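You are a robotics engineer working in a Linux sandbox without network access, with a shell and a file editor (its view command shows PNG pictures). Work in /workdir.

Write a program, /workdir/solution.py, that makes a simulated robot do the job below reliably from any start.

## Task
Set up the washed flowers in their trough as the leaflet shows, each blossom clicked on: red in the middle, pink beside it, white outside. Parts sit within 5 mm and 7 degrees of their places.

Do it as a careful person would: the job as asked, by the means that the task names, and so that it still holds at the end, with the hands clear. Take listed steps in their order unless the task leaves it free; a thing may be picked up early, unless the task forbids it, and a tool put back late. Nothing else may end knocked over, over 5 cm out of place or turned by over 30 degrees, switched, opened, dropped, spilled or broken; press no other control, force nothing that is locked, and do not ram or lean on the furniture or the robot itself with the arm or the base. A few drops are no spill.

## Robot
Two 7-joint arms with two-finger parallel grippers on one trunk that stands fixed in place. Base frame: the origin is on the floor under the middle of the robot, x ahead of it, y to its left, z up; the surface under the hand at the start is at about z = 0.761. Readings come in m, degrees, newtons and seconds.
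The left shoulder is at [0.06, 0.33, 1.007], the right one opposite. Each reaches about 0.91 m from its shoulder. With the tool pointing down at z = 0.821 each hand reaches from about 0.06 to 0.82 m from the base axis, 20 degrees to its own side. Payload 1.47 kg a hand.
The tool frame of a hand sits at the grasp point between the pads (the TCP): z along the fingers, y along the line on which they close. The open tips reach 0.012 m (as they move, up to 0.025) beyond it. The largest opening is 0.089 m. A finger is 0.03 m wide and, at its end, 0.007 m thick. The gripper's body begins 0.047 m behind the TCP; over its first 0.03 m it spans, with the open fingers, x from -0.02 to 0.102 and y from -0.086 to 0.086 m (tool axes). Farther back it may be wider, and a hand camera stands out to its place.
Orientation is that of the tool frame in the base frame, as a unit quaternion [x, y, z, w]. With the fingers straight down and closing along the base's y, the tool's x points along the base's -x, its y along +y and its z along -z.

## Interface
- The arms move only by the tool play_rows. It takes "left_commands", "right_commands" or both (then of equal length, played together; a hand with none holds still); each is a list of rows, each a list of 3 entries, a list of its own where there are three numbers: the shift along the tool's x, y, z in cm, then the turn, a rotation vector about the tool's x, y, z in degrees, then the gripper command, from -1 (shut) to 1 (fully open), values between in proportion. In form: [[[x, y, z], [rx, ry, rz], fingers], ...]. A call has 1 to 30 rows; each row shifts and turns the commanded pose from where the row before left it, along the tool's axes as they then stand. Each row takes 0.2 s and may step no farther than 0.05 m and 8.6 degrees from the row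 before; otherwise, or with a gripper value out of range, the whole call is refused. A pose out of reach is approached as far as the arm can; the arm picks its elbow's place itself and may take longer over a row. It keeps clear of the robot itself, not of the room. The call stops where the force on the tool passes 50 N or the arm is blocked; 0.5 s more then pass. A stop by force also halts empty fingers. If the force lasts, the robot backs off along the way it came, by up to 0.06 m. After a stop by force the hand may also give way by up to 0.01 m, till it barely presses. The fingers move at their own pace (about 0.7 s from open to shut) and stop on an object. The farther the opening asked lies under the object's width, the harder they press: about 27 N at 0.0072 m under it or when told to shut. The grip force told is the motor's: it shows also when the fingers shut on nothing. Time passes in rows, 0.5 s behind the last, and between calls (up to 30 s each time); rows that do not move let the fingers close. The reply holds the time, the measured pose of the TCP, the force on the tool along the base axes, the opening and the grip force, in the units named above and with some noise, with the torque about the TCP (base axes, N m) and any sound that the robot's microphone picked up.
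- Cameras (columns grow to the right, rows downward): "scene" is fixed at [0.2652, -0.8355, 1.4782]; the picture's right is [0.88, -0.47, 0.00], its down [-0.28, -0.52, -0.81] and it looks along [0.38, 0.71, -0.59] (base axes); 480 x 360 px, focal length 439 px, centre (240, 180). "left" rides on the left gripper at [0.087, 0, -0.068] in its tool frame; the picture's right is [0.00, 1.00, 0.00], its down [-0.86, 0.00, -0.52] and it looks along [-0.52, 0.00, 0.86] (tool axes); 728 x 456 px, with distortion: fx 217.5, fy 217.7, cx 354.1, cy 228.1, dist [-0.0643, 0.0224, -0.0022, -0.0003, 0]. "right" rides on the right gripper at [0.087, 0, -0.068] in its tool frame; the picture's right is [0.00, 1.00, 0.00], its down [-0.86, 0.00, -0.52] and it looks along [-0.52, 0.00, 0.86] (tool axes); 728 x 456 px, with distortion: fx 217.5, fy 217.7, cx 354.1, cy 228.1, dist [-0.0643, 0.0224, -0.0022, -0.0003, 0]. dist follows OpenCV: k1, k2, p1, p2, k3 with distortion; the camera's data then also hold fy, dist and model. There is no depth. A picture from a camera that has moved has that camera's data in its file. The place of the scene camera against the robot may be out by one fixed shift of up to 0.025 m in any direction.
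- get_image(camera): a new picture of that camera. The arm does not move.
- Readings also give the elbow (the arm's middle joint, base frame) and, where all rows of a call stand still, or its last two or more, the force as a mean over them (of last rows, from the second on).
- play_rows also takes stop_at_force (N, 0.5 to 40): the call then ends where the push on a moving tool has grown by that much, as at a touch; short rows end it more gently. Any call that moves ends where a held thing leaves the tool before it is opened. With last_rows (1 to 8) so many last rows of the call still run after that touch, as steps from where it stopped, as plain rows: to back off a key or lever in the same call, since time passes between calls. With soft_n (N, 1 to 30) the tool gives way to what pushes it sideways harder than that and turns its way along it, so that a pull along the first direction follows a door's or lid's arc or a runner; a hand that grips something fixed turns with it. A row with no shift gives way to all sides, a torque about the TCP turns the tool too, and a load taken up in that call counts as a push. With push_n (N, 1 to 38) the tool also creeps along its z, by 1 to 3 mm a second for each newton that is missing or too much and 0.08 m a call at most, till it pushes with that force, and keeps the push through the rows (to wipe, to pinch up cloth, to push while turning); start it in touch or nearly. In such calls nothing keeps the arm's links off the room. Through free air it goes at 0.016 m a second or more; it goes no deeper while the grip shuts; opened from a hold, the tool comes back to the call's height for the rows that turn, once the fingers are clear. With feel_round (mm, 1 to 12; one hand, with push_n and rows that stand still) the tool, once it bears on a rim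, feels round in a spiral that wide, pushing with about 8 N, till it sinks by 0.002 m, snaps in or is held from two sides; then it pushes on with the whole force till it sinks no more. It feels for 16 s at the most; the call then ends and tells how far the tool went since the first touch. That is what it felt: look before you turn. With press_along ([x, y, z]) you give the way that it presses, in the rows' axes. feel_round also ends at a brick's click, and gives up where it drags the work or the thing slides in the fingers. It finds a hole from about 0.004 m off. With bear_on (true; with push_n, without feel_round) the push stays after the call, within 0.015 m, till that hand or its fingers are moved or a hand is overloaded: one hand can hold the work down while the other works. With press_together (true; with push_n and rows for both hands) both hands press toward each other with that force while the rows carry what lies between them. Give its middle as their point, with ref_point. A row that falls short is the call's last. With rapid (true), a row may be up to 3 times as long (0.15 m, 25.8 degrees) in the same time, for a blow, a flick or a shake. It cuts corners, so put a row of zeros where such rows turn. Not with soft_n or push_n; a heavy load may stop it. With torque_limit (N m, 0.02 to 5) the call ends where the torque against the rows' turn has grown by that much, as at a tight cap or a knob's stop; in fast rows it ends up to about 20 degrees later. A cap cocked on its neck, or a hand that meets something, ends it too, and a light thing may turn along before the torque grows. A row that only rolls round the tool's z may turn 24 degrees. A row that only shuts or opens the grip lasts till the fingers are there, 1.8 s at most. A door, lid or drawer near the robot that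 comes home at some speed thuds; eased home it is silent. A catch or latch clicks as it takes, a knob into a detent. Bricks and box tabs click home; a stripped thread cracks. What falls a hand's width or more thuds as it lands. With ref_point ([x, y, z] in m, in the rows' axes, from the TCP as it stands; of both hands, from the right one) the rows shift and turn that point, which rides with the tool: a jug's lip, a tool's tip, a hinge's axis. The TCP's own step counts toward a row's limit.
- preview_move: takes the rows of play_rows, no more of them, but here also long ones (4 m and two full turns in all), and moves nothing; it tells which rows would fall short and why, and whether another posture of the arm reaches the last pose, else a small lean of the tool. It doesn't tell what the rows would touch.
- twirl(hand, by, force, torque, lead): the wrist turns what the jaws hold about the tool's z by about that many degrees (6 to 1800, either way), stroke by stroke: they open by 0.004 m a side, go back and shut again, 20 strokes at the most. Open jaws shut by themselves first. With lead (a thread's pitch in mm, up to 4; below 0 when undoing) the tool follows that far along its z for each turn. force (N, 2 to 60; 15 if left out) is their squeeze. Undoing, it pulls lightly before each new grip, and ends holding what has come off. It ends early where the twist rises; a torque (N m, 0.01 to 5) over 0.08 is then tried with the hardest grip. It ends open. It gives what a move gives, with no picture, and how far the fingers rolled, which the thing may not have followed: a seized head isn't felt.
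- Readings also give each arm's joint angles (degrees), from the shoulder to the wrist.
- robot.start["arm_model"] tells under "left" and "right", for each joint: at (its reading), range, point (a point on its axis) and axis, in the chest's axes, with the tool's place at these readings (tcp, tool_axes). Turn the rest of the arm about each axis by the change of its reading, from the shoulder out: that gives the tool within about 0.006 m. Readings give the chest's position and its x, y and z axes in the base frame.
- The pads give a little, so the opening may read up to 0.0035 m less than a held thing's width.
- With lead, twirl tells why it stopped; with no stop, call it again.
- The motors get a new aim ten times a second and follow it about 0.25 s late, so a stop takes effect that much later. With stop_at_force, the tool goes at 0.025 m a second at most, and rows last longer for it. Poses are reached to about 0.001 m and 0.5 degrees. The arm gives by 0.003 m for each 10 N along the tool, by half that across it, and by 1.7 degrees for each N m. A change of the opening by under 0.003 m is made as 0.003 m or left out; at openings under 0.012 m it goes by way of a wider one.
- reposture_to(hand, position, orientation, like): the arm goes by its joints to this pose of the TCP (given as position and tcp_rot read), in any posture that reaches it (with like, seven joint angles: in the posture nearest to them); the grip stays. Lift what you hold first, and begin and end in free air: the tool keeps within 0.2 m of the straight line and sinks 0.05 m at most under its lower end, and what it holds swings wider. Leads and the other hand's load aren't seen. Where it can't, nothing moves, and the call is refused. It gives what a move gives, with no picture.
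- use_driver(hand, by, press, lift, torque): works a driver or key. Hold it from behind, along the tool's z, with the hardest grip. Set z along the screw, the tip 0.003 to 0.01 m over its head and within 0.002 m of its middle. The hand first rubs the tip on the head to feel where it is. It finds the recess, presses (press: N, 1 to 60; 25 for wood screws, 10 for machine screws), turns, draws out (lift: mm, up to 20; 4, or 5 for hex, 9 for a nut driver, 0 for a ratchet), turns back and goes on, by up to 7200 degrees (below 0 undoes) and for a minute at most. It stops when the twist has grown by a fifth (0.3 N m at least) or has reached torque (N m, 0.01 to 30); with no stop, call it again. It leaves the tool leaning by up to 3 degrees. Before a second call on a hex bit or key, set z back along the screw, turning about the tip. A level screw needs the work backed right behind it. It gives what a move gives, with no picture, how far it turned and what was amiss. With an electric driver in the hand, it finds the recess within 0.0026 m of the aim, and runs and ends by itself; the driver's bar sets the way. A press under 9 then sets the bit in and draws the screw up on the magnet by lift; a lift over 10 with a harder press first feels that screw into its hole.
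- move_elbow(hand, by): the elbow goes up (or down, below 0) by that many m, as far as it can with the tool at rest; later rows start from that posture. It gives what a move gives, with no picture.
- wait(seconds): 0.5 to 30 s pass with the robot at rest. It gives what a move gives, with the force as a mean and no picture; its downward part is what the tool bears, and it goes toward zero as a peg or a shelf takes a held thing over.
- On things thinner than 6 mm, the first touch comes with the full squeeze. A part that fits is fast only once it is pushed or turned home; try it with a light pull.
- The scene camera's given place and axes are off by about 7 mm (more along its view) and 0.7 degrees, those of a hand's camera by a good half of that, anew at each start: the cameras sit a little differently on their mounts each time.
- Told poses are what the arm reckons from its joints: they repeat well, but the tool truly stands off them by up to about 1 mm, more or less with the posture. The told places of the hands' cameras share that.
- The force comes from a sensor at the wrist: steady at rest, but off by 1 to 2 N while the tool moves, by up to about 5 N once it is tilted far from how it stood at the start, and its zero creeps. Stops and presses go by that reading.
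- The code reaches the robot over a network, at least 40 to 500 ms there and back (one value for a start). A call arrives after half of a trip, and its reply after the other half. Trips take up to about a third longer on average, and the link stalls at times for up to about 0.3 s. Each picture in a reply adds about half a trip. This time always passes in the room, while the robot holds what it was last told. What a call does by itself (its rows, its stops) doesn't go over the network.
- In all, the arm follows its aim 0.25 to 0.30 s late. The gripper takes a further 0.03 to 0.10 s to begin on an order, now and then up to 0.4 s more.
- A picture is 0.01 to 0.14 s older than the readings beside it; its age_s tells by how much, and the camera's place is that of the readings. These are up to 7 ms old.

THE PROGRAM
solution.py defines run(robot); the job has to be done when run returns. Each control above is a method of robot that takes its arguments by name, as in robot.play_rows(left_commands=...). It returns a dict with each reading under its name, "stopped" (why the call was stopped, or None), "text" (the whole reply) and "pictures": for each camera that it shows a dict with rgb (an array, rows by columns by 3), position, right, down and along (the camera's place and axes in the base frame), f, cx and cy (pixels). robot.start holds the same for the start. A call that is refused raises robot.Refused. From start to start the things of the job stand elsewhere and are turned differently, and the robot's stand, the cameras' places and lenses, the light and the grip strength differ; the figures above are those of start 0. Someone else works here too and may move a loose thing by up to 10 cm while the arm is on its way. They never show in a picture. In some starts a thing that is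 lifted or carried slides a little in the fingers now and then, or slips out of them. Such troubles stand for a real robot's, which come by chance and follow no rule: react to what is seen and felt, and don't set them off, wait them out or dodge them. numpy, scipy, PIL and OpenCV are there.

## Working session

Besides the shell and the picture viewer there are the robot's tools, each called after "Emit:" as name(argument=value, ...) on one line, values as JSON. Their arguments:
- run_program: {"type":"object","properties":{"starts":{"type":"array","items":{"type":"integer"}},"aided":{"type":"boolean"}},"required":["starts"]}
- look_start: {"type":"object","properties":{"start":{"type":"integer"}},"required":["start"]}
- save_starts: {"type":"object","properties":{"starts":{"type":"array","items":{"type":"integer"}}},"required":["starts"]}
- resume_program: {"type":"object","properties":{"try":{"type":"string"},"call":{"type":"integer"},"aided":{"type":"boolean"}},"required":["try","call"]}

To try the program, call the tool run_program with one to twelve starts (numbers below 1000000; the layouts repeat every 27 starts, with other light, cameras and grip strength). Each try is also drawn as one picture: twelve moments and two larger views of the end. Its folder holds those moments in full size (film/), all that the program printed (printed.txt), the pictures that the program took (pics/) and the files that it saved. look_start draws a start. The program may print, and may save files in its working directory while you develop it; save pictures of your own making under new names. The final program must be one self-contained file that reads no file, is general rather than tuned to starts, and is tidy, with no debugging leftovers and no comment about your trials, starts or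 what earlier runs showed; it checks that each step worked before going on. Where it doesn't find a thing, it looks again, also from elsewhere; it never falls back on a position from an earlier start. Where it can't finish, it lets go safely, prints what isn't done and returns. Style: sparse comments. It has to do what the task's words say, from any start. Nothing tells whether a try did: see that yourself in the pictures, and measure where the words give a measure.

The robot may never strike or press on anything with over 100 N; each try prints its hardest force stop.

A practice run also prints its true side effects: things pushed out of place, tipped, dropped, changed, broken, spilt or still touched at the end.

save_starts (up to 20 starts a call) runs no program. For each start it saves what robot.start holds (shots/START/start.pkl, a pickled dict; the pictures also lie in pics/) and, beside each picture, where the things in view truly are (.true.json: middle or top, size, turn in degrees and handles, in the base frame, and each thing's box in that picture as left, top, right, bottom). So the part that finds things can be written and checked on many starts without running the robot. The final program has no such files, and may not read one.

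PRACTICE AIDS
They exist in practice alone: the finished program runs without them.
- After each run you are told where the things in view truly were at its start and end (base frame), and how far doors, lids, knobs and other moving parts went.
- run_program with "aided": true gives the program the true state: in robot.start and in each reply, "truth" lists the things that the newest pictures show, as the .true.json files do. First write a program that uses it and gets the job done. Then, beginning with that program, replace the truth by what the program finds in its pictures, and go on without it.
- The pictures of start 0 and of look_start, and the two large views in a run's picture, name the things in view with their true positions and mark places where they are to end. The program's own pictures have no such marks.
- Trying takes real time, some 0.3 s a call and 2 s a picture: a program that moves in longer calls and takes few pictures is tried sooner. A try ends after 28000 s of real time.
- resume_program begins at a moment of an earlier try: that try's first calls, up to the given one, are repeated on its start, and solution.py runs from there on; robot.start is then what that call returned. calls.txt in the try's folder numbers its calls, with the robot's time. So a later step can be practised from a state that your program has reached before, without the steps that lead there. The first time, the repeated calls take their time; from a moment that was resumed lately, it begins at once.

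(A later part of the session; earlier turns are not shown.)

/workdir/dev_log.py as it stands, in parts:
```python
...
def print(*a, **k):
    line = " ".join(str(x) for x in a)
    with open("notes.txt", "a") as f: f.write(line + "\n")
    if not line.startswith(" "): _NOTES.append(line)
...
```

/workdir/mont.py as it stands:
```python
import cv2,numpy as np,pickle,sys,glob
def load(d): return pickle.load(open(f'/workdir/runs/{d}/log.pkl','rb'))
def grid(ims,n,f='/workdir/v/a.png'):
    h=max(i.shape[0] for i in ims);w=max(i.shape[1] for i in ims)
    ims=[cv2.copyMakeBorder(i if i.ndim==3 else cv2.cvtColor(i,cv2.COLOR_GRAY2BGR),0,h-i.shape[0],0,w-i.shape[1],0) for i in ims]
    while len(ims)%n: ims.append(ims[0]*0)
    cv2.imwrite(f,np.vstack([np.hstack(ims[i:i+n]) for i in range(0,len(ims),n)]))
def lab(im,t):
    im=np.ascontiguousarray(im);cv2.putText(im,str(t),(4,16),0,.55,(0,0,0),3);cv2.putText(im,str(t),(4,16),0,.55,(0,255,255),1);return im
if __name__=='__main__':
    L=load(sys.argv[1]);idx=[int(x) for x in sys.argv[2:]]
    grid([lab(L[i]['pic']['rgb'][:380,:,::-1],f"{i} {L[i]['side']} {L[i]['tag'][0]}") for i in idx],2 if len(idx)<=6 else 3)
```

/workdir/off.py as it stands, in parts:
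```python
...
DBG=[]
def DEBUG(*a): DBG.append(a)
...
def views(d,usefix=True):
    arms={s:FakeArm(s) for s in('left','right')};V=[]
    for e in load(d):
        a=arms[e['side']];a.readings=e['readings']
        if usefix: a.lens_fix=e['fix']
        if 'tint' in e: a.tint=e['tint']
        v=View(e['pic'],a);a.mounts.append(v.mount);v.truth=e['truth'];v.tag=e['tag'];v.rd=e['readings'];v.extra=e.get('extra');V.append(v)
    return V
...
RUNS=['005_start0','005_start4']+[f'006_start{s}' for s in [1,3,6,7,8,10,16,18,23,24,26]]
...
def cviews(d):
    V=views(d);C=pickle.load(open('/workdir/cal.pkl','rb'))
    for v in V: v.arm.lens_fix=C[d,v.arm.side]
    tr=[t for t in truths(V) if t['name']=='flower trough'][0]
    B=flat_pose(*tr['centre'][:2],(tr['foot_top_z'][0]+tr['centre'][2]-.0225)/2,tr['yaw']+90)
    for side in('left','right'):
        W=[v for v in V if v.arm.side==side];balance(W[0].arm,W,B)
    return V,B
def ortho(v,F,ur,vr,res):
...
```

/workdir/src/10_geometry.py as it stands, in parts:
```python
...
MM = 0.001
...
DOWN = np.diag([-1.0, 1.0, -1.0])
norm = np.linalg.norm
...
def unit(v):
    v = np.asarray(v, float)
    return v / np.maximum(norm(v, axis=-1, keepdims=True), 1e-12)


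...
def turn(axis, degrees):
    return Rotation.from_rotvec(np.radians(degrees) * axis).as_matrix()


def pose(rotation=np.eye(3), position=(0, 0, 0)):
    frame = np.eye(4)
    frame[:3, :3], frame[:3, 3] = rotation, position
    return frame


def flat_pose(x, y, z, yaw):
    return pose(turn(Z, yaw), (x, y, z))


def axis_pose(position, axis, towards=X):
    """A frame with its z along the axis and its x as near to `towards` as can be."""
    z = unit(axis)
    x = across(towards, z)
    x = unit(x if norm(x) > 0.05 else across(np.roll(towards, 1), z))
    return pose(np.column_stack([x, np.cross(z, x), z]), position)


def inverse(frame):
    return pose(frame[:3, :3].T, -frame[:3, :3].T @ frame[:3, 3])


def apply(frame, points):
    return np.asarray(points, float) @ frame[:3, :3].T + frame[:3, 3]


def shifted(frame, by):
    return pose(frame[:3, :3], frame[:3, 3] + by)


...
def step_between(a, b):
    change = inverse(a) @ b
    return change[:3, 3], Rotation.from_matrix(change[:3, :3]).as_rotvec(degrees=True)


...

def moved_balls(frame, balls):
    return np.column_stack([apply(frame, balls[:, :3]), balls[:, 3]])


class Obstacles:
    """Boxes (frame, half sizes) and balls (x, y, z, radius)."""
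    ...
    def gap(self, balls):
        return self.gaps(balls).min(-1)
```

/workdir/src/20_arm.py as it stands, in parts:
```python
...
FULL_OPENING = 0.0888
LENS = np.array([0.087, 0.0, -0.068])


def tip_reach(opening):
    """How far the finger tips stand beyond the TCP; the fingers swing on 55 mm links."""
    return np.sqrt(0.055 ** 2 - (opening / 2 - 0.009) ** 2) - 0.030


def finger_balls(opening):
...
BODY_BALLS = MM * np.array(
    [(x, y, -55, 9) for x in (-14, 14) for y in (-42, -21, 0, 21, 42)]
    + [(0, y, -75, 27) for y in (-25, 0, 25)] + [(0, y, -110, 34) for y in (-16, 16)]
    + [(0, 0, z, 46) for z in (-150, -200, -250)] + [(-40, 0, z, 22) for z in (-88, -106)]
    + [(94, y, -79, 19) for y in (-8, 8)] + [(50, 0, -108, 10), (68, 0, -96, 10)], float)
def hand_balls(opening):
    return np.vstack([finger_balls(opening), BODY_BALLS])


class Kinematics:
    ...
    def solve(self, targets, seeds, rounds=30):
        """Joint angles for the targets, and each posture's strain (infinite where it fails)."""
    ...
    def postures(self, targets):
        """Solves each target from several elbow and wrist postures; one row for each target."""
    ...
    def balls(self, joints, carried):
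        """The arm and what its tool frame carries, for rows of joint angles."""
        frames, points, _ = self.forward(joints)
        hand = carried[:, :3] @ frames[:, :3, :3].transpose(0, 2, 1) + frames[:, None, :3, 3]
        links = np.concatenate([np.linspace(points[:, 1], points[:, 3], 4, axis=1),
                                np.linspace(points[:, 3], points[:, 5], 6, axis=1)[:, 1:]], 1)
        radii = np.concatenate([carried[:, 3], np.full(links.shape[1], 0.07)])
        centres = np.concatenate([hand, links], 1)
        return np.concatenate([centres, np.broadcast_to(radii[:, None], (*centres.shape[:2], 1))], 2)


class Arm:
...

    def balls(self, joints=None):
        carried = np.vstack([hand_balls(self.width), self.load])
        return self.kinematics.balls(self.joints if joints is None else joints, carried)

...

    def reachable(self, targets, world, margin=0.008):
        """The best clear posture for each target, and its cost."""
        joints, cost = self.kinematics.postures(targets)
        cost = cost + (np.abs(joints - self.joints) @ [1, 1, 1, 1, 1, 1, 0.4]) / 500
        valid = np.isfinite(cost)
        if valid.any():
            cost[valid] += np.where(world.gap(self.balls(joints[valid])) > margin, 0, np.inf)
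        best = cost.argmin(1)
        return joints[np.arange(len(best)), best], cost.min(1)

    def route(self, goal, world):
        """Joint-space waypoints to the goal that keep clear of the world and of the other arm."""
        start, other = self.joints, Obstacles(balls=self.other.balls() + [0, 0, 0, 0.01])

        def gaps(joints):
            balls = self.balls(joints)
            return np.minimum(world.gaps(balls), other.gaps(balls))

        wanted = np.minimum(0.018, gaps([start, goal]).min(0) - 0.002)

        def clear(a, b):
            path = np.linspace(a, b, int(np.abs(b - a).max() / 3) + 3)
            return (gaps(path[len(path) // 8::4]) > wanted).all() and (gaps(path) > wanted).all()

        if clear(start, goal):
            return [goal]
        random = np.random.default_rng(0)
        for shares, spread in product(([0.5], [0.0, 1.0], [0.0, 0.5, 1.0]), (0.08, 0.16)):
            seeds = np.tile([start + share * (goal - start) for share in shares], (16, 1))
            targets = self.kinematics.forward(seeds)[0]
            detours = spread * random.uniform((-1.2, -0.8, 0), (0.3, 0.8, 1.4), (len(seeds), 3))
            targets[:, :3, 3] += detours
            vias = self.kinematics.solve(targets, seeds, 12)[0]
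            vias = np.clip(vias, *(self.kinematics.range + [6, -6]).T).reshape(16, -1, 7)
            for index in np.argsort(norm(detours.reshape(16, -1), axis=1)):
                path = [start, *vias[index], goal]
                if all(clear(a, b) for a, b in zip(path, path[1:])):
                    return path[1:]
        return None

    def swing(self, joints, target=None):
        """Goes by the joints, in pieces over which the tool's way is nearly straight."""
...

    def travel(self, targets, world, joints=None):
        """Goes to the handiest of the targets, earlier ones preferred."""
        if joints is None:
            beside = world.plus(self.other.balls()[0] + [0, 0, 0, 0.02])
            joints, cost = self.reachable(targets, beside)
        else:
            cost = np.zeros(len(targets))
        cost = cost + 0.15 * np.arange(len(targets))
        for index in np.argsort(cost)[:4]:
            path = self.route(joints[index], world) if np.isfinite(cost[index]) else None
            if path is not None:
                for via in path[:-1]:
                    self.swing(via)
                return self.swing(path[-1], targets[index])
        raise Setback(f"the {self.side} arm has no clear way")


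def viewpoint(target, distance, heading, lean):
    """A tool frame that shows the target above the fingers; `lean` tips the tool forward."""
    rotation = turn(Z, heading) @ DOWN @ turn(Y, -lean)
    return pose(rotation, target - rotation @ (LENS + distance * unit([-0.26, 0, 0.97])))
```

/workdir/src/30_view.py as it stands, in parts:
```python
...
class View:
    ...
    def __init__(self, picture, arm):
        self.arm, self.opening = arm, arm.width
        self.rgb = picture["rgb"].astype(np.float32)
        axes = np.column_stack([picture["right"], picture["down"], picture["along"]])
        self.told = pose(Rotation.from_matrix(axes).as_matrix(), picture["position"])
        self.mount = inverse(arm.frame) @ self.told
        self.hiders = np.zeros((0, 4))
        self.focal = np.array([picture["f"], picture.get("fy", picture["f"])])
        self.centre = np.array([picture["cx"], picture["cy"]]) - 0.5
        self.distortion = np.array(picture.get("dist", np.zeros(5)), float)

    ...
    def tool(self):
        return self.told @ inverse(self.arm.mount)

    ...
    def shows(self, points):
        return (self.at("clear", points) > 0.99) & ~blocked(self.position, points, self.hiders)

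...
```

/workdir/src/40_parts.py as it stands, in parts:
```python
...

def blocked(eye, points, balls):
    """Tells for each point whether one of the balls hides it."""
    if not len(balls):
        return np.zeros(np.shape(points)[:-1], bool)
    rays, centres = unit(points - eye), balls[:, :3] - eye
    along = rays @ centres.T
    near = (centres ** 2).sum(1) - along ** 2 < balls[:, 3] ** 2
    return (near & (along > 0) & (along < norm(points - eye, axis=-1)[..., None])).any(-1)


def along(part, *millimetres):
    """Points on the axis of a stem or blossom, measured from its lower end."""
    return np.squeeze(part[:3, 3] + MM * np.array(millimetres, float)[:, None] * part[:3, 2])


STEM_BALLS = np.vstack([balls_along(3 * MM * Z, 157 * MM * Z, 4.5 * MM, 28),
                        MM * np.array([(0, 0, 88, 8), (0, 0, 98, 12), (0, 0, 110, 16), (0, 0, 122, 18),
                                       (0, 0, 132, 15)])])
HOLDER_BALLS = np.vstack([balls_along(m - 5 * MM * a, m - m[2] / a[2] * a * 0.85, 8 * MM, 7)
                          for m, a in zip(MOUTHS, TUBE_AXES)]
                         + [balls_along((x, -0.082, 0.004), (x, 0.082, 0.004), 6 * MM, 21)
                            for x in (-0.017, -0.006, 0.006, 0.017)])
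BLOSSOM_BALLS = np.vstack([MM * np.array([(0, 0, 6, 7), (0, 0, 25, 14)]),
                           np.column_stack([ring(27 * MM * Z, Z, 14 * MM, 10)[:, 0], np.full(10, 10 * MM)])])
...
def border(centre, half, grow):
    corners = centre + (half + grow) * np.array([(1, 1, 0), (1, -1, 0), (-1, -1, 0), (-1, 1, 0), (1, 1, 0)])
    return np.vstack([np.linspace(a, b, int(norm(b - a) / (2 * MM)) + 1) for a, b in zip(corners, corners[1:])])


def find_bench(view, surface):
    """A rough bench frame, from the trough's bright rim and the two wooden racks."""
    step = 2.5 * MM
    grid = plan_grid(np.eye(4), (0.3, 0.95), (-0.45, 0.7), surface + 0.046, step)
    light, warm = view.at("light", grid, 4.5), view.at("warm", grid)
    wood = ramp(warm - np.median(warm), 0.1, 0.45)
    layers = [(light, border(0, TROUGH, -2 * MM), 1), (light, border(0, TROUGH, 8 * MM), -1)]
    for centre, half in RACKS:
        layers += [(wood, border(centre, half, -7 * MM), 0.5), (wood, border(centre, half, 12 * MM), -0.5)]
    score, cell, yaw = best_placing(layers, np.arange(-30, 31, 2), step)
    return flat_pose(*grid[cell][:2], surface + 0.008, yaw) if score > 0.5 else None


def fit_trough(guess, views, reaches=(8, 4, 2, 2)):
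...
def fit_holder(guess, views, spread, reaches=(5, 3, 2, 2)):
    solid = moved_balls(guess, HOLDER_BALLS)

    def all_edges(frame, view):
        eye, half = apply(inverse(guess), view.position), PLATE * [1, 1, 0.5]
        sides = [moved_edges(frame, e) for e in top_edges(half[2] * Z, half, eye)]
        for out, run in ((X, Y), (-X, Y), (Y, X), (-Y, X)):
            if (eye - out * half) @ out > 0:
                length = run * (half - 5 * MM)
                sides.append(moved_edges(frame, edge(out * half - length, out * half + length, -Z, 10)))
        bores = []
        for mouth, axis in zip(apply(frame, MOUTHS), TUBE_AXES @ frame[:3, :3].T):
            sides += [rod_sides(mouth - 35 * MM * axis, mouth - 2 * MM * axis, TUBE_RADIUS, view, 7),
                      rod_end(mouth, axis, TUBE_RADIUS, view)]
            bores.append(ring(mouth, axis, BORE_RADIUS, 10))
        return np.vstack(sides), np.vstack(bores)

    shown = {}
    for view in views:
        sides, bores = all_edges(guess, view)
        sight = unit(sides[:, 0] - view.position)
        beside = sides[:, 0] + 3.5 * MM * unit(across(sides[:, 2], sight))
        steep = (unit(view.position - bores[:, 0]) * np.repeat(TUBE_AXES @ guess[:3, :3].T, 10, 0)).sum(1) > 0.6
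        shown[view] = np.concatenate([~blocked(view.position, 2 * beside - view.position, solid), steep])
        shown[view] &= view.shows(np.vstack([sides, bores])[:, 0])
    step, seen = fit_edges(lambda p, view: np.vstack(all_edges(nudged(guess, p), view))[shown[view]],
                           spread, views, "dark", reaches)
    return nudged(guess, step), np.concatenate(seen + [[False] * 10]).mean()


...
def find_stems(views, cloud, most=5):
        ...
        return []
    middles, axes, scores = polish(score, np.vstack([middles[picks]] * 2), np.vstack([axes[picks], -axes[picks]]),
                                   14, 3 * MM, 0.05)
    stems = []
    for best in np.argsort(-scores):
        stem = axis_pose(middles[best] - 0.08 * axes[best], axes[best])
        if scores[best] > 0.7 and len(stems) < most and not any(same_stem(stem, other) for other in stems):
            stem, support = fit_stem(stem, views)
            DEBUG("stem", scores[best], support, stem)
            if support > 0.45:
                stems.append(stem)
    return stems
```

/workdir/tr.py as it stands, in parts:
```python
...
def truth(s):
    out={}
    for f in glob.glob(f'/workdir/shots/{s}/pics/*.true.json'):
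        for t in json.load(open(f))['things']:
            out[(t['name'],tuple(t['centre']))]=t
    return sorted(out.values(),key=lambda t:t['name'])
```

```bash
cd /workdir && cat tr.py; ls shots/0 shots/0/pics; python3 - <<'E'
import json,glob
for f in glob.glob('shots/0/**/*scene*.true.json',recursive=True):
    d=json.load(open(f));print(type(d))
    for t in (d if isinstance(d,list) else d['things']): print(t)
E
```

```text
import json,glob
def truth(s):
    out={}
    for f in glob.glob(f'/workdir/shots/{s}/pics/*.true.json'):
        for t in json.load(open(f))['things']:
            out[(t['name'],tuple(t['centre']))]=t
    return sorted(out.values(),key=lambda t:t['name'])
shots/0:
pics
start.pkl

shots/0/pics:
000_left.json
000_left.png
000_left.true.json
000_right.json
000_right.png
000_right.true.json
000_scene.json
000_scene.png
000_scene.true.json
<class 'dict'>
{'name': 'stem holder', 'centre': [0.45, -0.111, 0.807], 'size': [0.172, 0.042, 0.076], 'yaw': -71.0, 'tilt': 0, 'foot_top_z': [0.769, 0.845], 'box': [121, 204, 182, 260]}
{'name': 'leafy stem', 'centre': [0.385, 0.097, 0.774], 'size': [0.042, 0.036, 0.16], 'yaw': 71.0, 'tilt': 72, 'foot_top_z': [0.724, 0.824], 'box': [70, 177, 128, 209]}
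{'name': 'leafy stem', 'centre': [0.612, 0.154, 0.781], 'size': [0.042, 0.036, 0.16], 'yaw': 165.0, 'tilt': 84, 'foot_top_z': [0.752, 0.811]}
{'name': 'leafy stem', 'centre': [0.461, 0.175, 0.781], 'size': [0.042, 0.036, 0.16], 'yaw': -101.0, 'tilt': 84, 'foot_top_z': [0.752, 0.811], 'box': [89, 165, 149, 177]}
{'name': 'leafy stem', 'centre': [0.518, 0.145, 0.783], 'size': [0.042, 0.036, 0.16], 'yaw': -39.0, 'tilt': 86, 'foot_top_z': [0.75, 0.817], 'box': [132, 160, 147, 185]}
{'name': 'leafy stem', 'centre': [0.411, 0.158, 0.779], 'size': [0.042, 0.036, 0.16], 'yaw': 81.0, 'tilt': 78, 'foot_top_z': [0.743, 0.816], 'box': [74, 165, 132, 189]}
{'name': 'white blossom', 'centre': [0.544, -0.299, 0.788], 'size': [0.046, 0.046, 0.038], 'yaw': 163.0, 'tilt': 0, 'foot_top_z': [0.769, 0.807], 'box': [212, 258, 235, 280]}
{'name': 'pink blossom', 'centre': [0.496, -0.235, 0.788], 'size': [0.046, 0.046, 0.038], 'yaw': -88.0, 'tilt': 0, 'foot_top_z': [0.769, 0.807], 'box': [178, 246, 201, 268]}
{'name': 'red blossom', 'centre': [0.608, -0.375, 0.788], 'size': [0.046, 0.046, 0.038], 'yaw': 33.0, 'tilt': 0, 'foot_top_z': [0.769, 0.807], 'box': [257, 271, 282, 294]}
{'name': 'pink blossom', 'centre': [0.584, -0.192, 0.788], 'size': [0.046, 0.046, 0.038], 'yaw': -88.0, 'tilt': 0, 'foot_top_z': [0.769, 0.807], 'box': [207, 222, 229, 241]}
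{'name': 'white blossom', 'centre': [0.438, -0.32, 0.788], 'size': [0.046, 0.046, 0.038], 'yaw': -145.0, 'tilt': 0, 'foot_top_z': [0.769, 0.807], 'box': [166, 284, 192, 307]}
{'name': 'flower board', 'centre': [0.513, -0.024, 0.78], 'size': [0.76, 0.25, 0.038], 'yaw': -88.0, 'tilt': 0, 'foot_top_z': [0.761, 0.799], 'box': [75, 136, 293, 350]}
{'name': 'flower trough', 'centre': [0.573, -0.022, 0.791], 'size': [0.186, 0.056, 0.045], 'yaw': -88.0, 'tilt': 0, 'foot_top_z': [0.769, 0.814], 'box': [161, 176, 210, 223]}
{'name': 'flower leaflet', 'centre': [0.791, -0.374, 0.893], 'size': [0.42, 0.193, 0.265], 'yaw': -88.0, 'tilt': 0, 'foot_top_z': [0.761, 1.026], 'box': [252, 110, 480, 358]}
```

```bash
cd /workdir && cat > t_reach.py <<'E'
from off import *
from tr import truth
for s in range(27):
    st=pickle.load(open(f'shots/{s}/start.pkl','rb'));tr=[t for t in truth(s) if t['name']=='flower trough'][0]
    B=flat_pose(*tr['centre'][:2],tr['foot_top_z'][0],tr['yaw']+90);out=[]
    K=Kinematics(st,'right')
    for k in (4,2,0,1,3):
        P=B@axis_pose(MOUTHS[k]+.004*Z+.137*TUBE_AXES[k],TUBE_AXES[k]);res='--'
        for tilt in range(0,70,10):
            T=[P@pose(turn(Z,h)@turn(Y,-tilt)@DOWN@turn(Z,r)) for h in (0,20,40,60) for r in (0,180)]
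            c=K.postures(T)[1].min()
            if c<2.5: res=f'{tilt}({c:.1f})';break
        out.append(res)
    print(s,B[:3,3].round(2),out)
E
python3 t_reach.py
```

```text
0 [ 0.57 -0.02  0.77] ['0(0.0)', '0(0.0)', '0(0.0)', '0(0.7)', '10(1.7)']
1 [0.56 0.14 0.77] ['0(0.0)', '0(0.0)', '0(2.0)', '20(0.7)', '30(2.4)']
2 [ 0.6  -0.01  0.77] ['0(0.0)', '0(0.0)', '0(0.0)', '10(0.0)', '20(0.5)']
3 [ 0.62 -0.01  0.76] ['0(0.0)', '0(0.0)', '0(0.2)', '10(0.7)', '20(1.8)']
4 [ 0.7  -0.01  0.78] ['0(0.1)', '0(1.4)', '10(1.6)', '20(2.4)', '40(0.5)']
5 [0.64 0.09 0.78] ['0(0.0)', '0(0.7)', '10(1.2)', '20(2.3)', '40(0.7)']
6 [0.64 0.06 0.77] ['0(0.0)', '0(0.0)', '10(0.5)', '20(1.8)', '40(0.9)']
7 [0.55 0.08 0.76] ['0(0.0)', '0(0.0)', '0(0.0)', '10(1.0)', '30(0.4)']
8 [0.62 0.06 0.77] ['0(0.0)', '0(0.0)', '0(2.2)', '20(0.8)', '40(0.2)']
9 [ 0.58 -0.04  0.77] ['0(0.0)', '0(0.0)', '0(0.0)', '0(0.4)', '10(0.9)']
10 [ 0.7  -0.08  0.77] ['0(0.0)', '0(0.3)', '10(0.2)', '20(0.3)', '30(0.7)']
11 [0.7  0.06 0.76] ['0(1.4)', '10(0.7)', '20(0.8)', '30(1.3)', '40(2.4)']
12 [0.63 0.03 0.77] ['0(0.0)', '0(0.0)', '0(1.7)', '20(0.7)', '40(0.2)']
13 [0.58 0.13 0.77] ['0(0.0)', '0(0.0)', '10(0.4)', '20(1.6)', '40(0.7)']
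14 [0.69 0.07 0.77] ['0(0.2)', '10(0.1)', '20(0.5)', '30(1.3)', '50(0.4)']Traceback (most recent call last):
  File "/workdir/t_reach.py", line 4, in <module>
    st=pickle.load(open(f'shots/{s}/start.pkl','rb'));tr=[t for t in truth(s) if t['name']=='flower trough'][0]
                                                         ~~~~~~~~~~~~~~~~~~~~~~~~~~~~~~~~~~~~~~~~~~~~~~~~~~~^^^
IndexError: list index out of range
```

```bash
cd /workdir && cat > t_reach.py <<'E'
from off import *
from tr import truth
for s in [0,1,4,7,10,11,13]:
    st=pickle.load(open(f'shots/{s}/start.pkl','rb'));tr=[t for t in truth(s) if t['name']=='flower trough'][0]
    B=flat_pose(*tr['centre'][:2],tr['foot_top_z'][0],tr['yaw']+90);out=[]
    K=Kinematics(st,'left');print(s,B[:3,3].round(2))
    for k in (4,0,3):
        P=B@axis_pose(MOUTHS[k]+.004*Z+.02*TUBE_AXES[k],TUBE_AXES[k])
        for al in (20,35):
            T=[P@pose(turn(Z,h)@turn(Y,-(90-al))@DOWN)@pose(position=-.02*Z) for h in range(-45,46,15)]
            t0=time.time();J,c=K.postures(T);print('  ',k,al,c.min(1).round(1),J[3,c[3].argmin()].round(),round(time.time()-t0,2))
print(K.range)
E
python3 t_reach.py
```

```text
0 [ 0.57 -0.02  0.77]
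   4 20 [0.3 0.  0.  0.  0.3 0.7 inf] [ 56.  39.   0. 102. -96.  62. -66.] 0.03
   4 35 [0.3 0.2 0.  0.  0.3 0.7 inf] [ 55.  38.  -0.  95. -76.  56. -83.] 0.03
   0 20 [0.8 1.  0.  0.  0.  0.  0.3] [  48.   23.    0.  122. -112.   51.  -34.] 0.03
   0 35 [0.3 0.4 0.3 0.  0.  0.  0.1] [ 46.  20.  -3. 118. -95.  35. -54.] 0.03
   3 20 [0.  1.4 0.9 0.  0.  0.  0. ] [  41.   18.   -2.  135. -138.   50.    6.] 0.03
   3 35 [0.  0.7 0.6 0.  0.  0.  0. ] [  31.   15.    0.  129. -143.   26.    3.] 0.03
1 [0.56 0.14 0.77]
   4 20 [0.5 0.  0.  0.  0.  0.2 0.5] [  51.   24.   -4.  127. -105.   60.  -53.] 0.03
   4 35 [0.8 0.4 0.  0.  0.  0.  0.3] [ 47.  22.  -3. 122. -86.  51. -72.] 0.03
   0 20 [0.  1.1 0.2 0.  0.  0.  0. ] [  40.    9.   -4.  143. -125.   51.  -24.] 0.03
   0 35 [0.3 0.7 0.4 0.  0.  0.  0. ] [  33.    5.   -4.  138. -112.   31.  -43.] 0.03
   3 20 [0.  0.2 2.9 0.3 0.  0.  0. ] [  24.    6.   -2.  153. -155.   53.   15.] 0.03
   3 35 [0.  0.  1.  0.7 0.2 0.  0. ] [  32.   22.  -13.  158.    9.  -57. -147.] 0.03
4 [ 0.7  -0.01  0.78]
   4 20 [0.8 0.5 0.2 0.3 0.6 3.  inf] [  46.   49.   -3.   84. -100.   50.  -74.] 0.03
   4 35 [0.2 0.3 0.2 0.3 0.6 inf inf] [ 44.  50.   1.  76. -76.  50. -96.] 0.02
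   0 20 [0.  1.4 0.  0.  0.1 0.3 1.1] [  38.   35.   -3.  101. -118.   38.  -39.] 0.03
   0 35 [0.2 0.8 0.3 0.  0.  0.2 0.9] [ 33.  34.  -2.  98. -92.  25. -67.] 0.03
   3 20 [0.  0.6 1.8 0.  0.  0.  0.1] [  24.   30.    3.  112. -149.   38.    4.] 0.03
   3 35 [0.  0.  0.5 0.2 0.2 0.  0. ] [  -9.   35.   34.  107. -140.   22.  -24.] 0.02
7 [0.55 0.08 0.76]
   4 20 [0.4 0.  0.  0.  0.  0.2 0.6] [  55.   27.   -4.  124. -106.   59.  -54.] 0.03
   4 35 [0.7 0.3 0.  0.  0.  0.1 0.4] [ 52.  25.  -3. 118. -87.  50. -72.] 0.03
   0 20 [0.  1.1 0.2 0.  0.  0.  0. ] [  44.   13.   -4.  139. -126.   50.  -24.] 0.03
   0 35 [0.2 0.7 0.3 0.  0.  0.  0. ] [  35.    9.   -1.  134. -113.   31.  -42.] 0.03
   3 20 [0.  0.2 2.8 0.4 0.  0.  0. ] [  29.   10.   -1.  149. -155.   53.   16.] 0.03
   3 35 [0.  0.  0.7 0.6 0.2 0.  0. ] [  31.   24.   -6.  154.   10.  -56. -150.] 0.03
10 [ 0.7  -0.08  0.77]
   4 20 [1.1 0.8 0.4 0.6 1.8 inf inf] [ 50.  59.  -1.  68. -94.  51. -82.] 0.03
   4 35 [0.5 0.4 0.4 0.7 inf inf inf] [  48.   62.    2.   56.  -71.   54. -104.] 0.03
   0 20 [0.1 1.5 0.1 0.1 0.3 0.6 inf] [  43.   42.   -3.   90. -112.   38.  -46.] 0.03
   0 35 [0.4 1.1 0.4 0.1 0.2 0.5 inf] [ 38.  41.  -1.  86. -85.  28. -74.] 0.03
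   3 20 [0.1 0.9 2.1 0.  0.  0.1 0.3] [  30.   37.    2.  103. -143.   36.   -1.] 0.03
   3 35 [0.1 0.  0.7 0.3 0.2 0.  0.2] [   2.   40.   29.   98. -132.   22.  -30.] 0.03
11 [0.7  0.06 0.76]
   4 20 [0.7 0.4 0.1 0.2 0.5 1.5 inf] [  43.   47.   -3.   90. -102.   51.  -68.] 0.03
   4 35 [0.3 0.5 0.1 0.2 0.5 2.2 inf] [ 39.  47.  -0.  83. -80.  49. -90.] 0.03
   0 20 [0.  1.6 0.  0.  0.  0.2 0.6] [  34.   33.   -3.  107. -122.   41.  -34.] 0.03
   0 35 [0.2 0.6 0.2 0.  0.  0.1 0.4] [ 29.  31.  -3. 103. -99.  26. -59.] 0.03
   3 20 [0.  0.6 1.6 0.1 0.  0.  0. ] [  20.   29.    2.  118. -151.   42.    7.] 0.03
   3 35 [0.  0.  0.8 0.2 0.2 0.  0. ] [ -15.   33.   34.  112. -147.   25.  -16.] 0.03
13 [0.58 0.13 0.77]
   4 20 [0.4 0.  0.  0.  0.  0.2 0.5] [  49.   24.   -4.  125. -108.   57.  -54.] 0.03
   4 35 [0.9 0.4 0.  0.  0.  0.  0.3] [ 45.  22.  -3. 120. -88.  48. -74.] 0.03
   0 20 [0.  1.  0.5 0.  0.  0.  0. ] [  36.   10.   -4.  140. -129.   47.  -24.] 0.03
   0 35 [0.2 0.7 0.5 0.  0.  0.  0. ] [  24.    7.    2.  134. -114.   28.  -44.] 0.03
   3 20 [0.  0.  2.  0.7 0.  0.  0. ] [  18.    8.    1.  149. -160.   50.   16.] 0.03
   3 35 [0.  0.  0.6 0.6 0.4 0.1 0. ] [  24.   21.   -8.  155.    5.  -53. -150.] 0.03
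[[-175.  175.]
 [-116.  118.]
 [-175.  175.]
 [  -3.  181.]
 [-175.  175.]
 [ -95.  178.]
 [-175.  175.]]
```

```bash
cd /workdir && python3 - <<'E'
s=open('src/10_geometry.py').read()
s=s.replace('''def moved_balls(frame, balls):
    return np.column_stack([apply(frame, balls[:, :3]), balls[:, 3]])
''','''def moved_balls(frames, balls):
    centres = balls[:, :3] @ np.swapaxes(frames[..., :3, :3], -1, -2) + frames[..., None, :3, 3]
    return np.concatenate([centres, np.broadcast_to(balls[:, 3:], (*centres.shape[:-1], 1))], -1)


def grown(balls, by):
    return balls + [0, 0, 0, by]
''')
s+='''
    def hide(self, eye, points):
        """Tells for each point whether something stands between it and the eye."""
        rays, lengths = unit(points - eye), norm(points - eye, axis=-1)
        centres = self.balls[:, :3] - eye
        ahead = rays @ centres.T
        crossed = (centres ** 2).sum(1) - ahead ** 2 < self.balls[:, 3] ** 2
        hidden = (crossed & (ahead > 0) & (ahead < lengths[..., None])).any(-1)
        for frame, half in self.boxes:
            start, way = apply(inverse(frame), eye), rays @ frame[:3, :3] + 1e-12
            enter = ((-np.sign(way) * half - start) / way).max(-1)
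            leave = ((np.sign(way) * half - start) / way).min(-1)
            hidden |= (enter > 0) & (enter < leave) & (enter < lengths - 2 * MM)
        return hidden


'''
open('src/10_geometry.py','w').write(s)

s=open('src/20_arm.py').read()
s=s.replace('''        hand = carried[:, :3] @ frames[:, :3, :3].transpose(0, 2, 1) + frames[:, None, :3, 3]
''','')
s=s.replace('''        radii = np.concatenate([carried[:, 3], np.full(links.shape[1], 0.07)])
        centres = np.concatenate([hand, links], 1)
        return np.concatenate([centres, np.broadcast_to(radii[:, None], (*centres.shape[:2], 1))], 2)
''','''        return np.concatenate([moved_balls(frames, carried), np.insert(links, 3, 0.07, axis=2)], 1)
''')
s=s.replace("self.other.balls() + [0, 0, 0, 0.01]","grown(self.other.balls(), 0.01)")
i=s.index("    def travel(");j=s.index("def viewpoint")
s=s[:i]+'''    def travel(self, target, joints, world):
        """Goes to the target in the given posture; False if there is no clear way."""
        path = self.route(joints, world)
        if path:
            for via in path[:-1]:
                self.swing(via)
            self.swing(joints, target)
        return bool(path)


'''+s[j:]+'''

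'''
s=s.replace("LENS = np.array([0.087, 0.0, -0.068])","LENS = np.array([0.087, 0.0, -0.068])\nSIGHT = unit([-0.26, 0, 0.97])")
s=s.replace("distance * unit([-0.26, 0, 0.97])","distance * SIGHT")
open('src/20_arm.py','w').write(s)

s=open('src/30_view.py').read()
s=s.replace("self.hiders = np.zeros((0, 4))","self.hiders = Obstacles()")
s=s.replace("~blocked(self.position, points, self.hiders)","~self.hiders.hide(self.position, points)")
open('src/30_view.py','w').write(s+'\n\n')
s=open('src/35_calib.py').read();open('src/35_calib.py','w').write(s+'\n\n')
s=open('src/40_parts.py').read()
i=s.index("def blocked");j=s.index("def along")
s=s[:i]+s[j:]
s=s.replace("solid = moved_balls(guess, HOLDER_BALLS)","solid = Obstacles(balls=[moved_balls(guess, HOLDER_BALLS)])")
s=s.replace("~blocked(view.position, 2 * beside - view.position, solid)","~solid.hide(view.position, 2 * beside - view.position)")
s=s.replace('            DEBUG("stem", scores[best], support, stem)\n','')
open('src/40_parts.py','w').write(s+'\n\n')
E
cat > src/50_grips.py <<'E'
# ---------------------------------------------------------------- grips

def grip_frame(tilt, height, beyond, size, roll=0):
    """A tool frame in a part's frame. The tool leans by `tilt` from the part's axis, crosses it
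    `height` millimetres up, and the finger tips end `beyond` millimetres past it."""
    rotation = turn(Y, -tilt) @ DOWN @ turn(Z, roll)
    return pose(rotation, height * MM * Z + (beyond * MM - tip_reach(size)) * rotation[:, 2])


class Part:
    """`styles` lists ways to hold it, each a cost and its variants (cost, grip frame)."""
    spins = range(0, 360, 15)

    def __init__(self, frame, colour=None):
        self.frame, self.colour = frame, colour

    @property
    def balls(self):
        return moved_balls(self.frame, self.shape)

    @property
    def axis(self):
        return self.frame[:3, 2]


class Holder(Part):
    shape, size, opening, spins = HOLDER_BALLS, 0.015, 0.028, (0, 180)
    styles = [(abs(roll - 90) / 90, [(0, grip_frame(0, 76, 20, 0.015, roll))]) for roll in (90, 60, 120, 30, 150, 0)]


class Stem(Part):
    shape, size, opening, spins = STEM_BALLS, 0.008, 0.018, range(0, 360, 10)
    styles = [(abs(tilt - 60) / 20, [(abs(height - 58) / 10 + (7 - beyond) / 4, grip_frame(tilt, height, beyond, 0.008))
                                     for height in (58, 55, 62) for beyond in (7, 5, 3)])
              for tilt in (60, 68, 52, 76)]


class Blossom(Part):
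    shape, size, opening = BLOSSOM_BALLS, 0.040, 0.060
    styles = [(tilt / 25, [(0, grip_frame(tilt, 26, 10, 0.040, roll))]) for tilt in (0, 15, 28, 40, 52) for roll in (0, 180)]


class Reach:
    """A tool frame, the frame from which it is approached, and the posture there."""

    def __init__(self, cost=np.inf, tool=None, hover=None, joints=None, grip=None):
        self.cost, self.tool, self.hover, self.joints, self.grip = cost, tool, hover, joints, grip


def best_reach(arm, part, frame, variants, world, lead=None):
    """The best of the grips on the part at this frame, at any turn about its axis.

    The hand comes along its own z, or with `lead` along the part's axis."""
    grips = np.array([grip for _, grip in variants])
    tools = np.array([frame @ pose(turn(Z, spin)) @ grips for spin in part.spins])
    tools = tools[tools[:, 0, 2, 2] < -0.05]
    if not len(tools):
        return Reach()
    hand = np.vstack([finger_balls(part.opening), grown(BODY_BALLS, 4 * MM)])
    swept = np.vstack([finger_balls(part.size), hand, hand - [0, 0, 0.025, 0]])
    gaps = np.array([world.gap(moved_balls(row, swept)) for row in tools]) / MM
    costs = np.where(gaps > 0.8, np.maximum(0, 3 - gaps) / 2, np.inf) + [cost for cost, _ in variants]
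    rows = np.flatnonzero(np.isfinite(costs.min(1)))
    if not len(rows):
        return Reach()
    chosen = costs[rows].argmin(1)
    tools, costs = tools[rows, chosen], costs[rows, chosen]
    hovers = np.array([shifted(tool, -0.05 * tool[:3, 2] if lead is None else lead * frame[:3, 2]) for tool in tools])
    joints, strain = arm.reachable(hovers, world, 2 * MM, part.size if lead else part.opening)
    costs = costs + strain + arm.kinematics.solve(tools, joints, 10)[1] / 2
    costs = costs + np.maximum(0, 0.015 - world.gap(moved_balls(tools, hand[hand[:, 2] < -0.01]))) * 60
    best = costs.argmin()
    return Reach(costs[best], tools[best], hovers[best], joints[best], grips[chosen[best]])


E
python3 - <<'E'
s=open('/workdir/src/20_arm.py').read()
s=s.replace('''    def balls(self, joints=None):
        carried = np.vstack([hand_balls(self.width), self.load])''','''    def balls(self, joints=None, opening=None):
        carried = np.vstack([hand_balls(opening or self.width), self.load])''')
s=s.replace("def reachable(self, targets, world, margin=0.008):","def reachable(self, targets, world, margin=0.012, opening=None):")
s=s.replace("self.balls(joints[valid]))","self.balls(joints[valid], opening))")
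open('/workdir/src/20_arm.py','w').write(s)
E
cat > t1.py <<'E'
from off import *
ims=[]
for d in ['006_start10','006_start1']:
    V=views(d);ims+=[lab(V[i].rgb[:400,:,::-1].astype(np.uint8),d) for i in (0,1)]
grid(ims,2)
E
python3 t1.py
```

```text
(no output)
```

View /workdir/v/a.png

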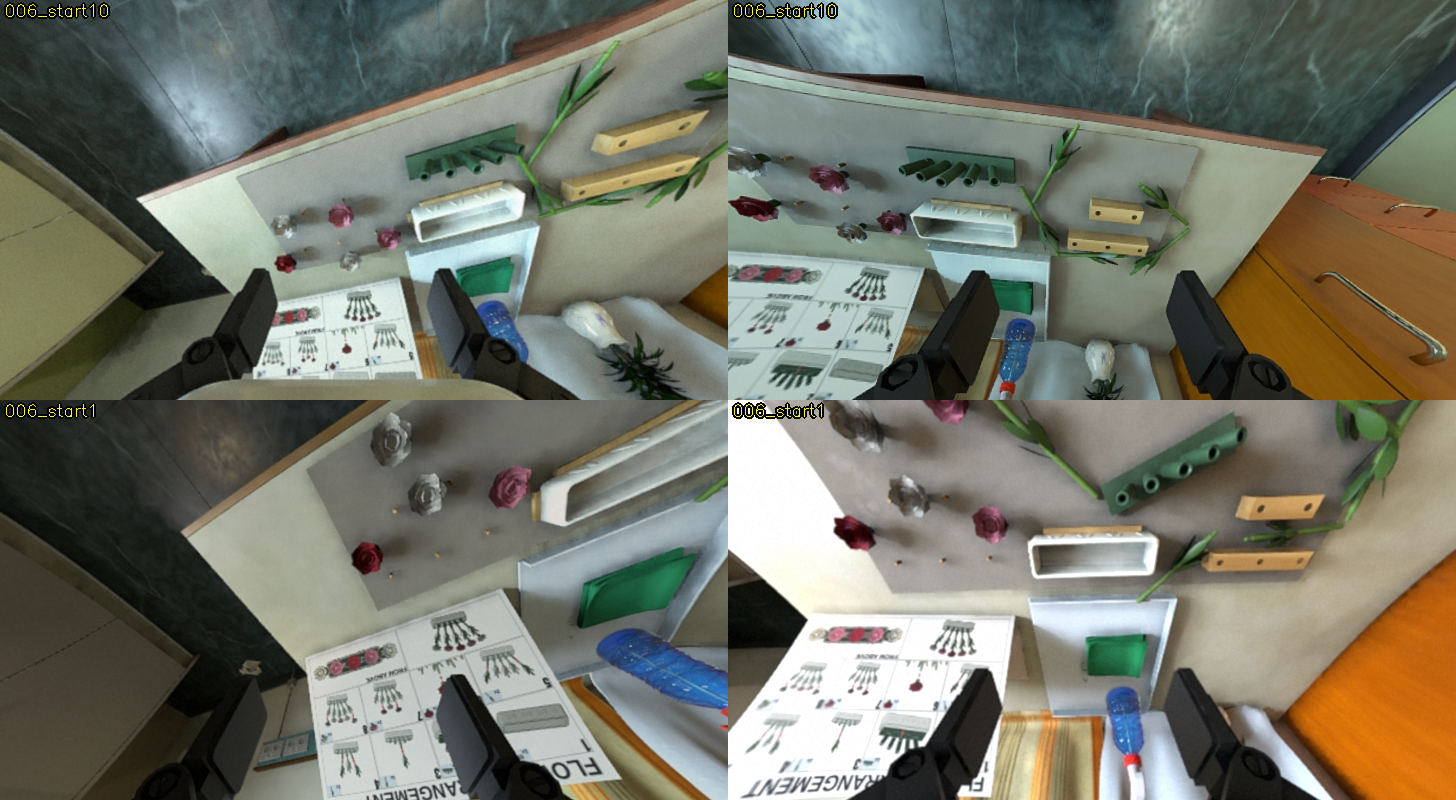

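```bash
cd /workdir && python3 - <<'E'
s=open('src/40_parts.py').read()
s=s.replace('view.at("warm", grid)','view.at("warm", grid - 0.016 * Z)').replace("surface + 0.046","surface + 0.048")
s=s.replace("-7 * MM), 0.5), (wood, border(centre, half, 12 * MM), -0.5)]","-7 * MM), 1), (wood, border(centre, half, 15 * MM), -1)]")
s=s.replace("if score > 0.5 else None","if score > 0.8 else None")
open('src/40_parts.py','w').write(s)
E
cat > t1.py <<'E'
from off import *
import off
_b=best_placing
def bp(*a): r=_b(*a);DBG.append(r[0]);return r
off.best_placing=bp
for d in RUNS:
    V0=views(d);V,B=cviews(d)
    e=lambda A,C:np.r_[step_between(A,C)][[0,1,2,5]]*[1e3,1e3,1e3,1]
    b=find_bench(V0[1],.761);b2,s=fit_trough(b,[V0[4]])
    print(d,e(B,b).round(),DBG[-1],e(B,b2).round(),s)
E
python3 t1.py
```

```text
005_start0 [-1. -3.  0.  0.] 2.4267673 [ 1. -4. -7.  0.] 0.8255813953488372
005_start4 [ 2.  3. -9. -1.] 2.1624715 [ 2.  5. -4. -1.] 0.8488372093023255
006_start1 [-4. -2.  2. -1.] 2.224098 [-1.  0.  2. -0.] 0.5480769230769231
006_start3 [-3. -1.  4.  1.] 2.4932745 [-4.  0.  4. -0.] 0.9418604651162791
006_start6 [-2. -3.  2.  1.] 2.33727 [ 1.  0. -8.  1.] 0.8372093023255814
006_start7 [-5. -0.  9. -1.] 2.1580641 [-1. -0.  1.  1.] 0.5865384615384616
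006_start8 [-5. -3.  2.  0.] 2.3273628 [-5.  0.  6.  0.] 0.8023255813953488
006_start10 [ 2.  6. -4.  0.] 2.018755 [-4.  2.  3. -0.] 0.7906976744186046
006_start16 [ 3. -4.  5.  0.] 2.1067016 [ 0. -4.  6. -0.] 0.9186046511627907
006_start18 [-1.  4. -8.  0.] 2.1688764 [-3.  4. -1.  0.] 0.8023255813953488
006_start23 [ 5.  0. -7.  1.] 2.3922088 [  3.   1. -12.   0.] 0.5384615384615384
006_start24 [-4. -7.  5.  0.] 2.2716284 [-2. -6.  4.  0.] 1.0
006_start26 [-1.  1. -6. -1.] 2.2767532 [-4.  3. -1. -0.] 0.7674418604651163
```

```bash
cd /workdir && cat > t1.py <<'E'
from off import *
ims=[]
for d in RUNS[:12]:
    V,B=cviews(d)
    ims.append(lab(ortho(V[6],B@pose(position=.017*Z),(0,330),(-250,250),1.2),d))
grid(ims,6)
E
python3 t1.py
```

```text
(no output)
```

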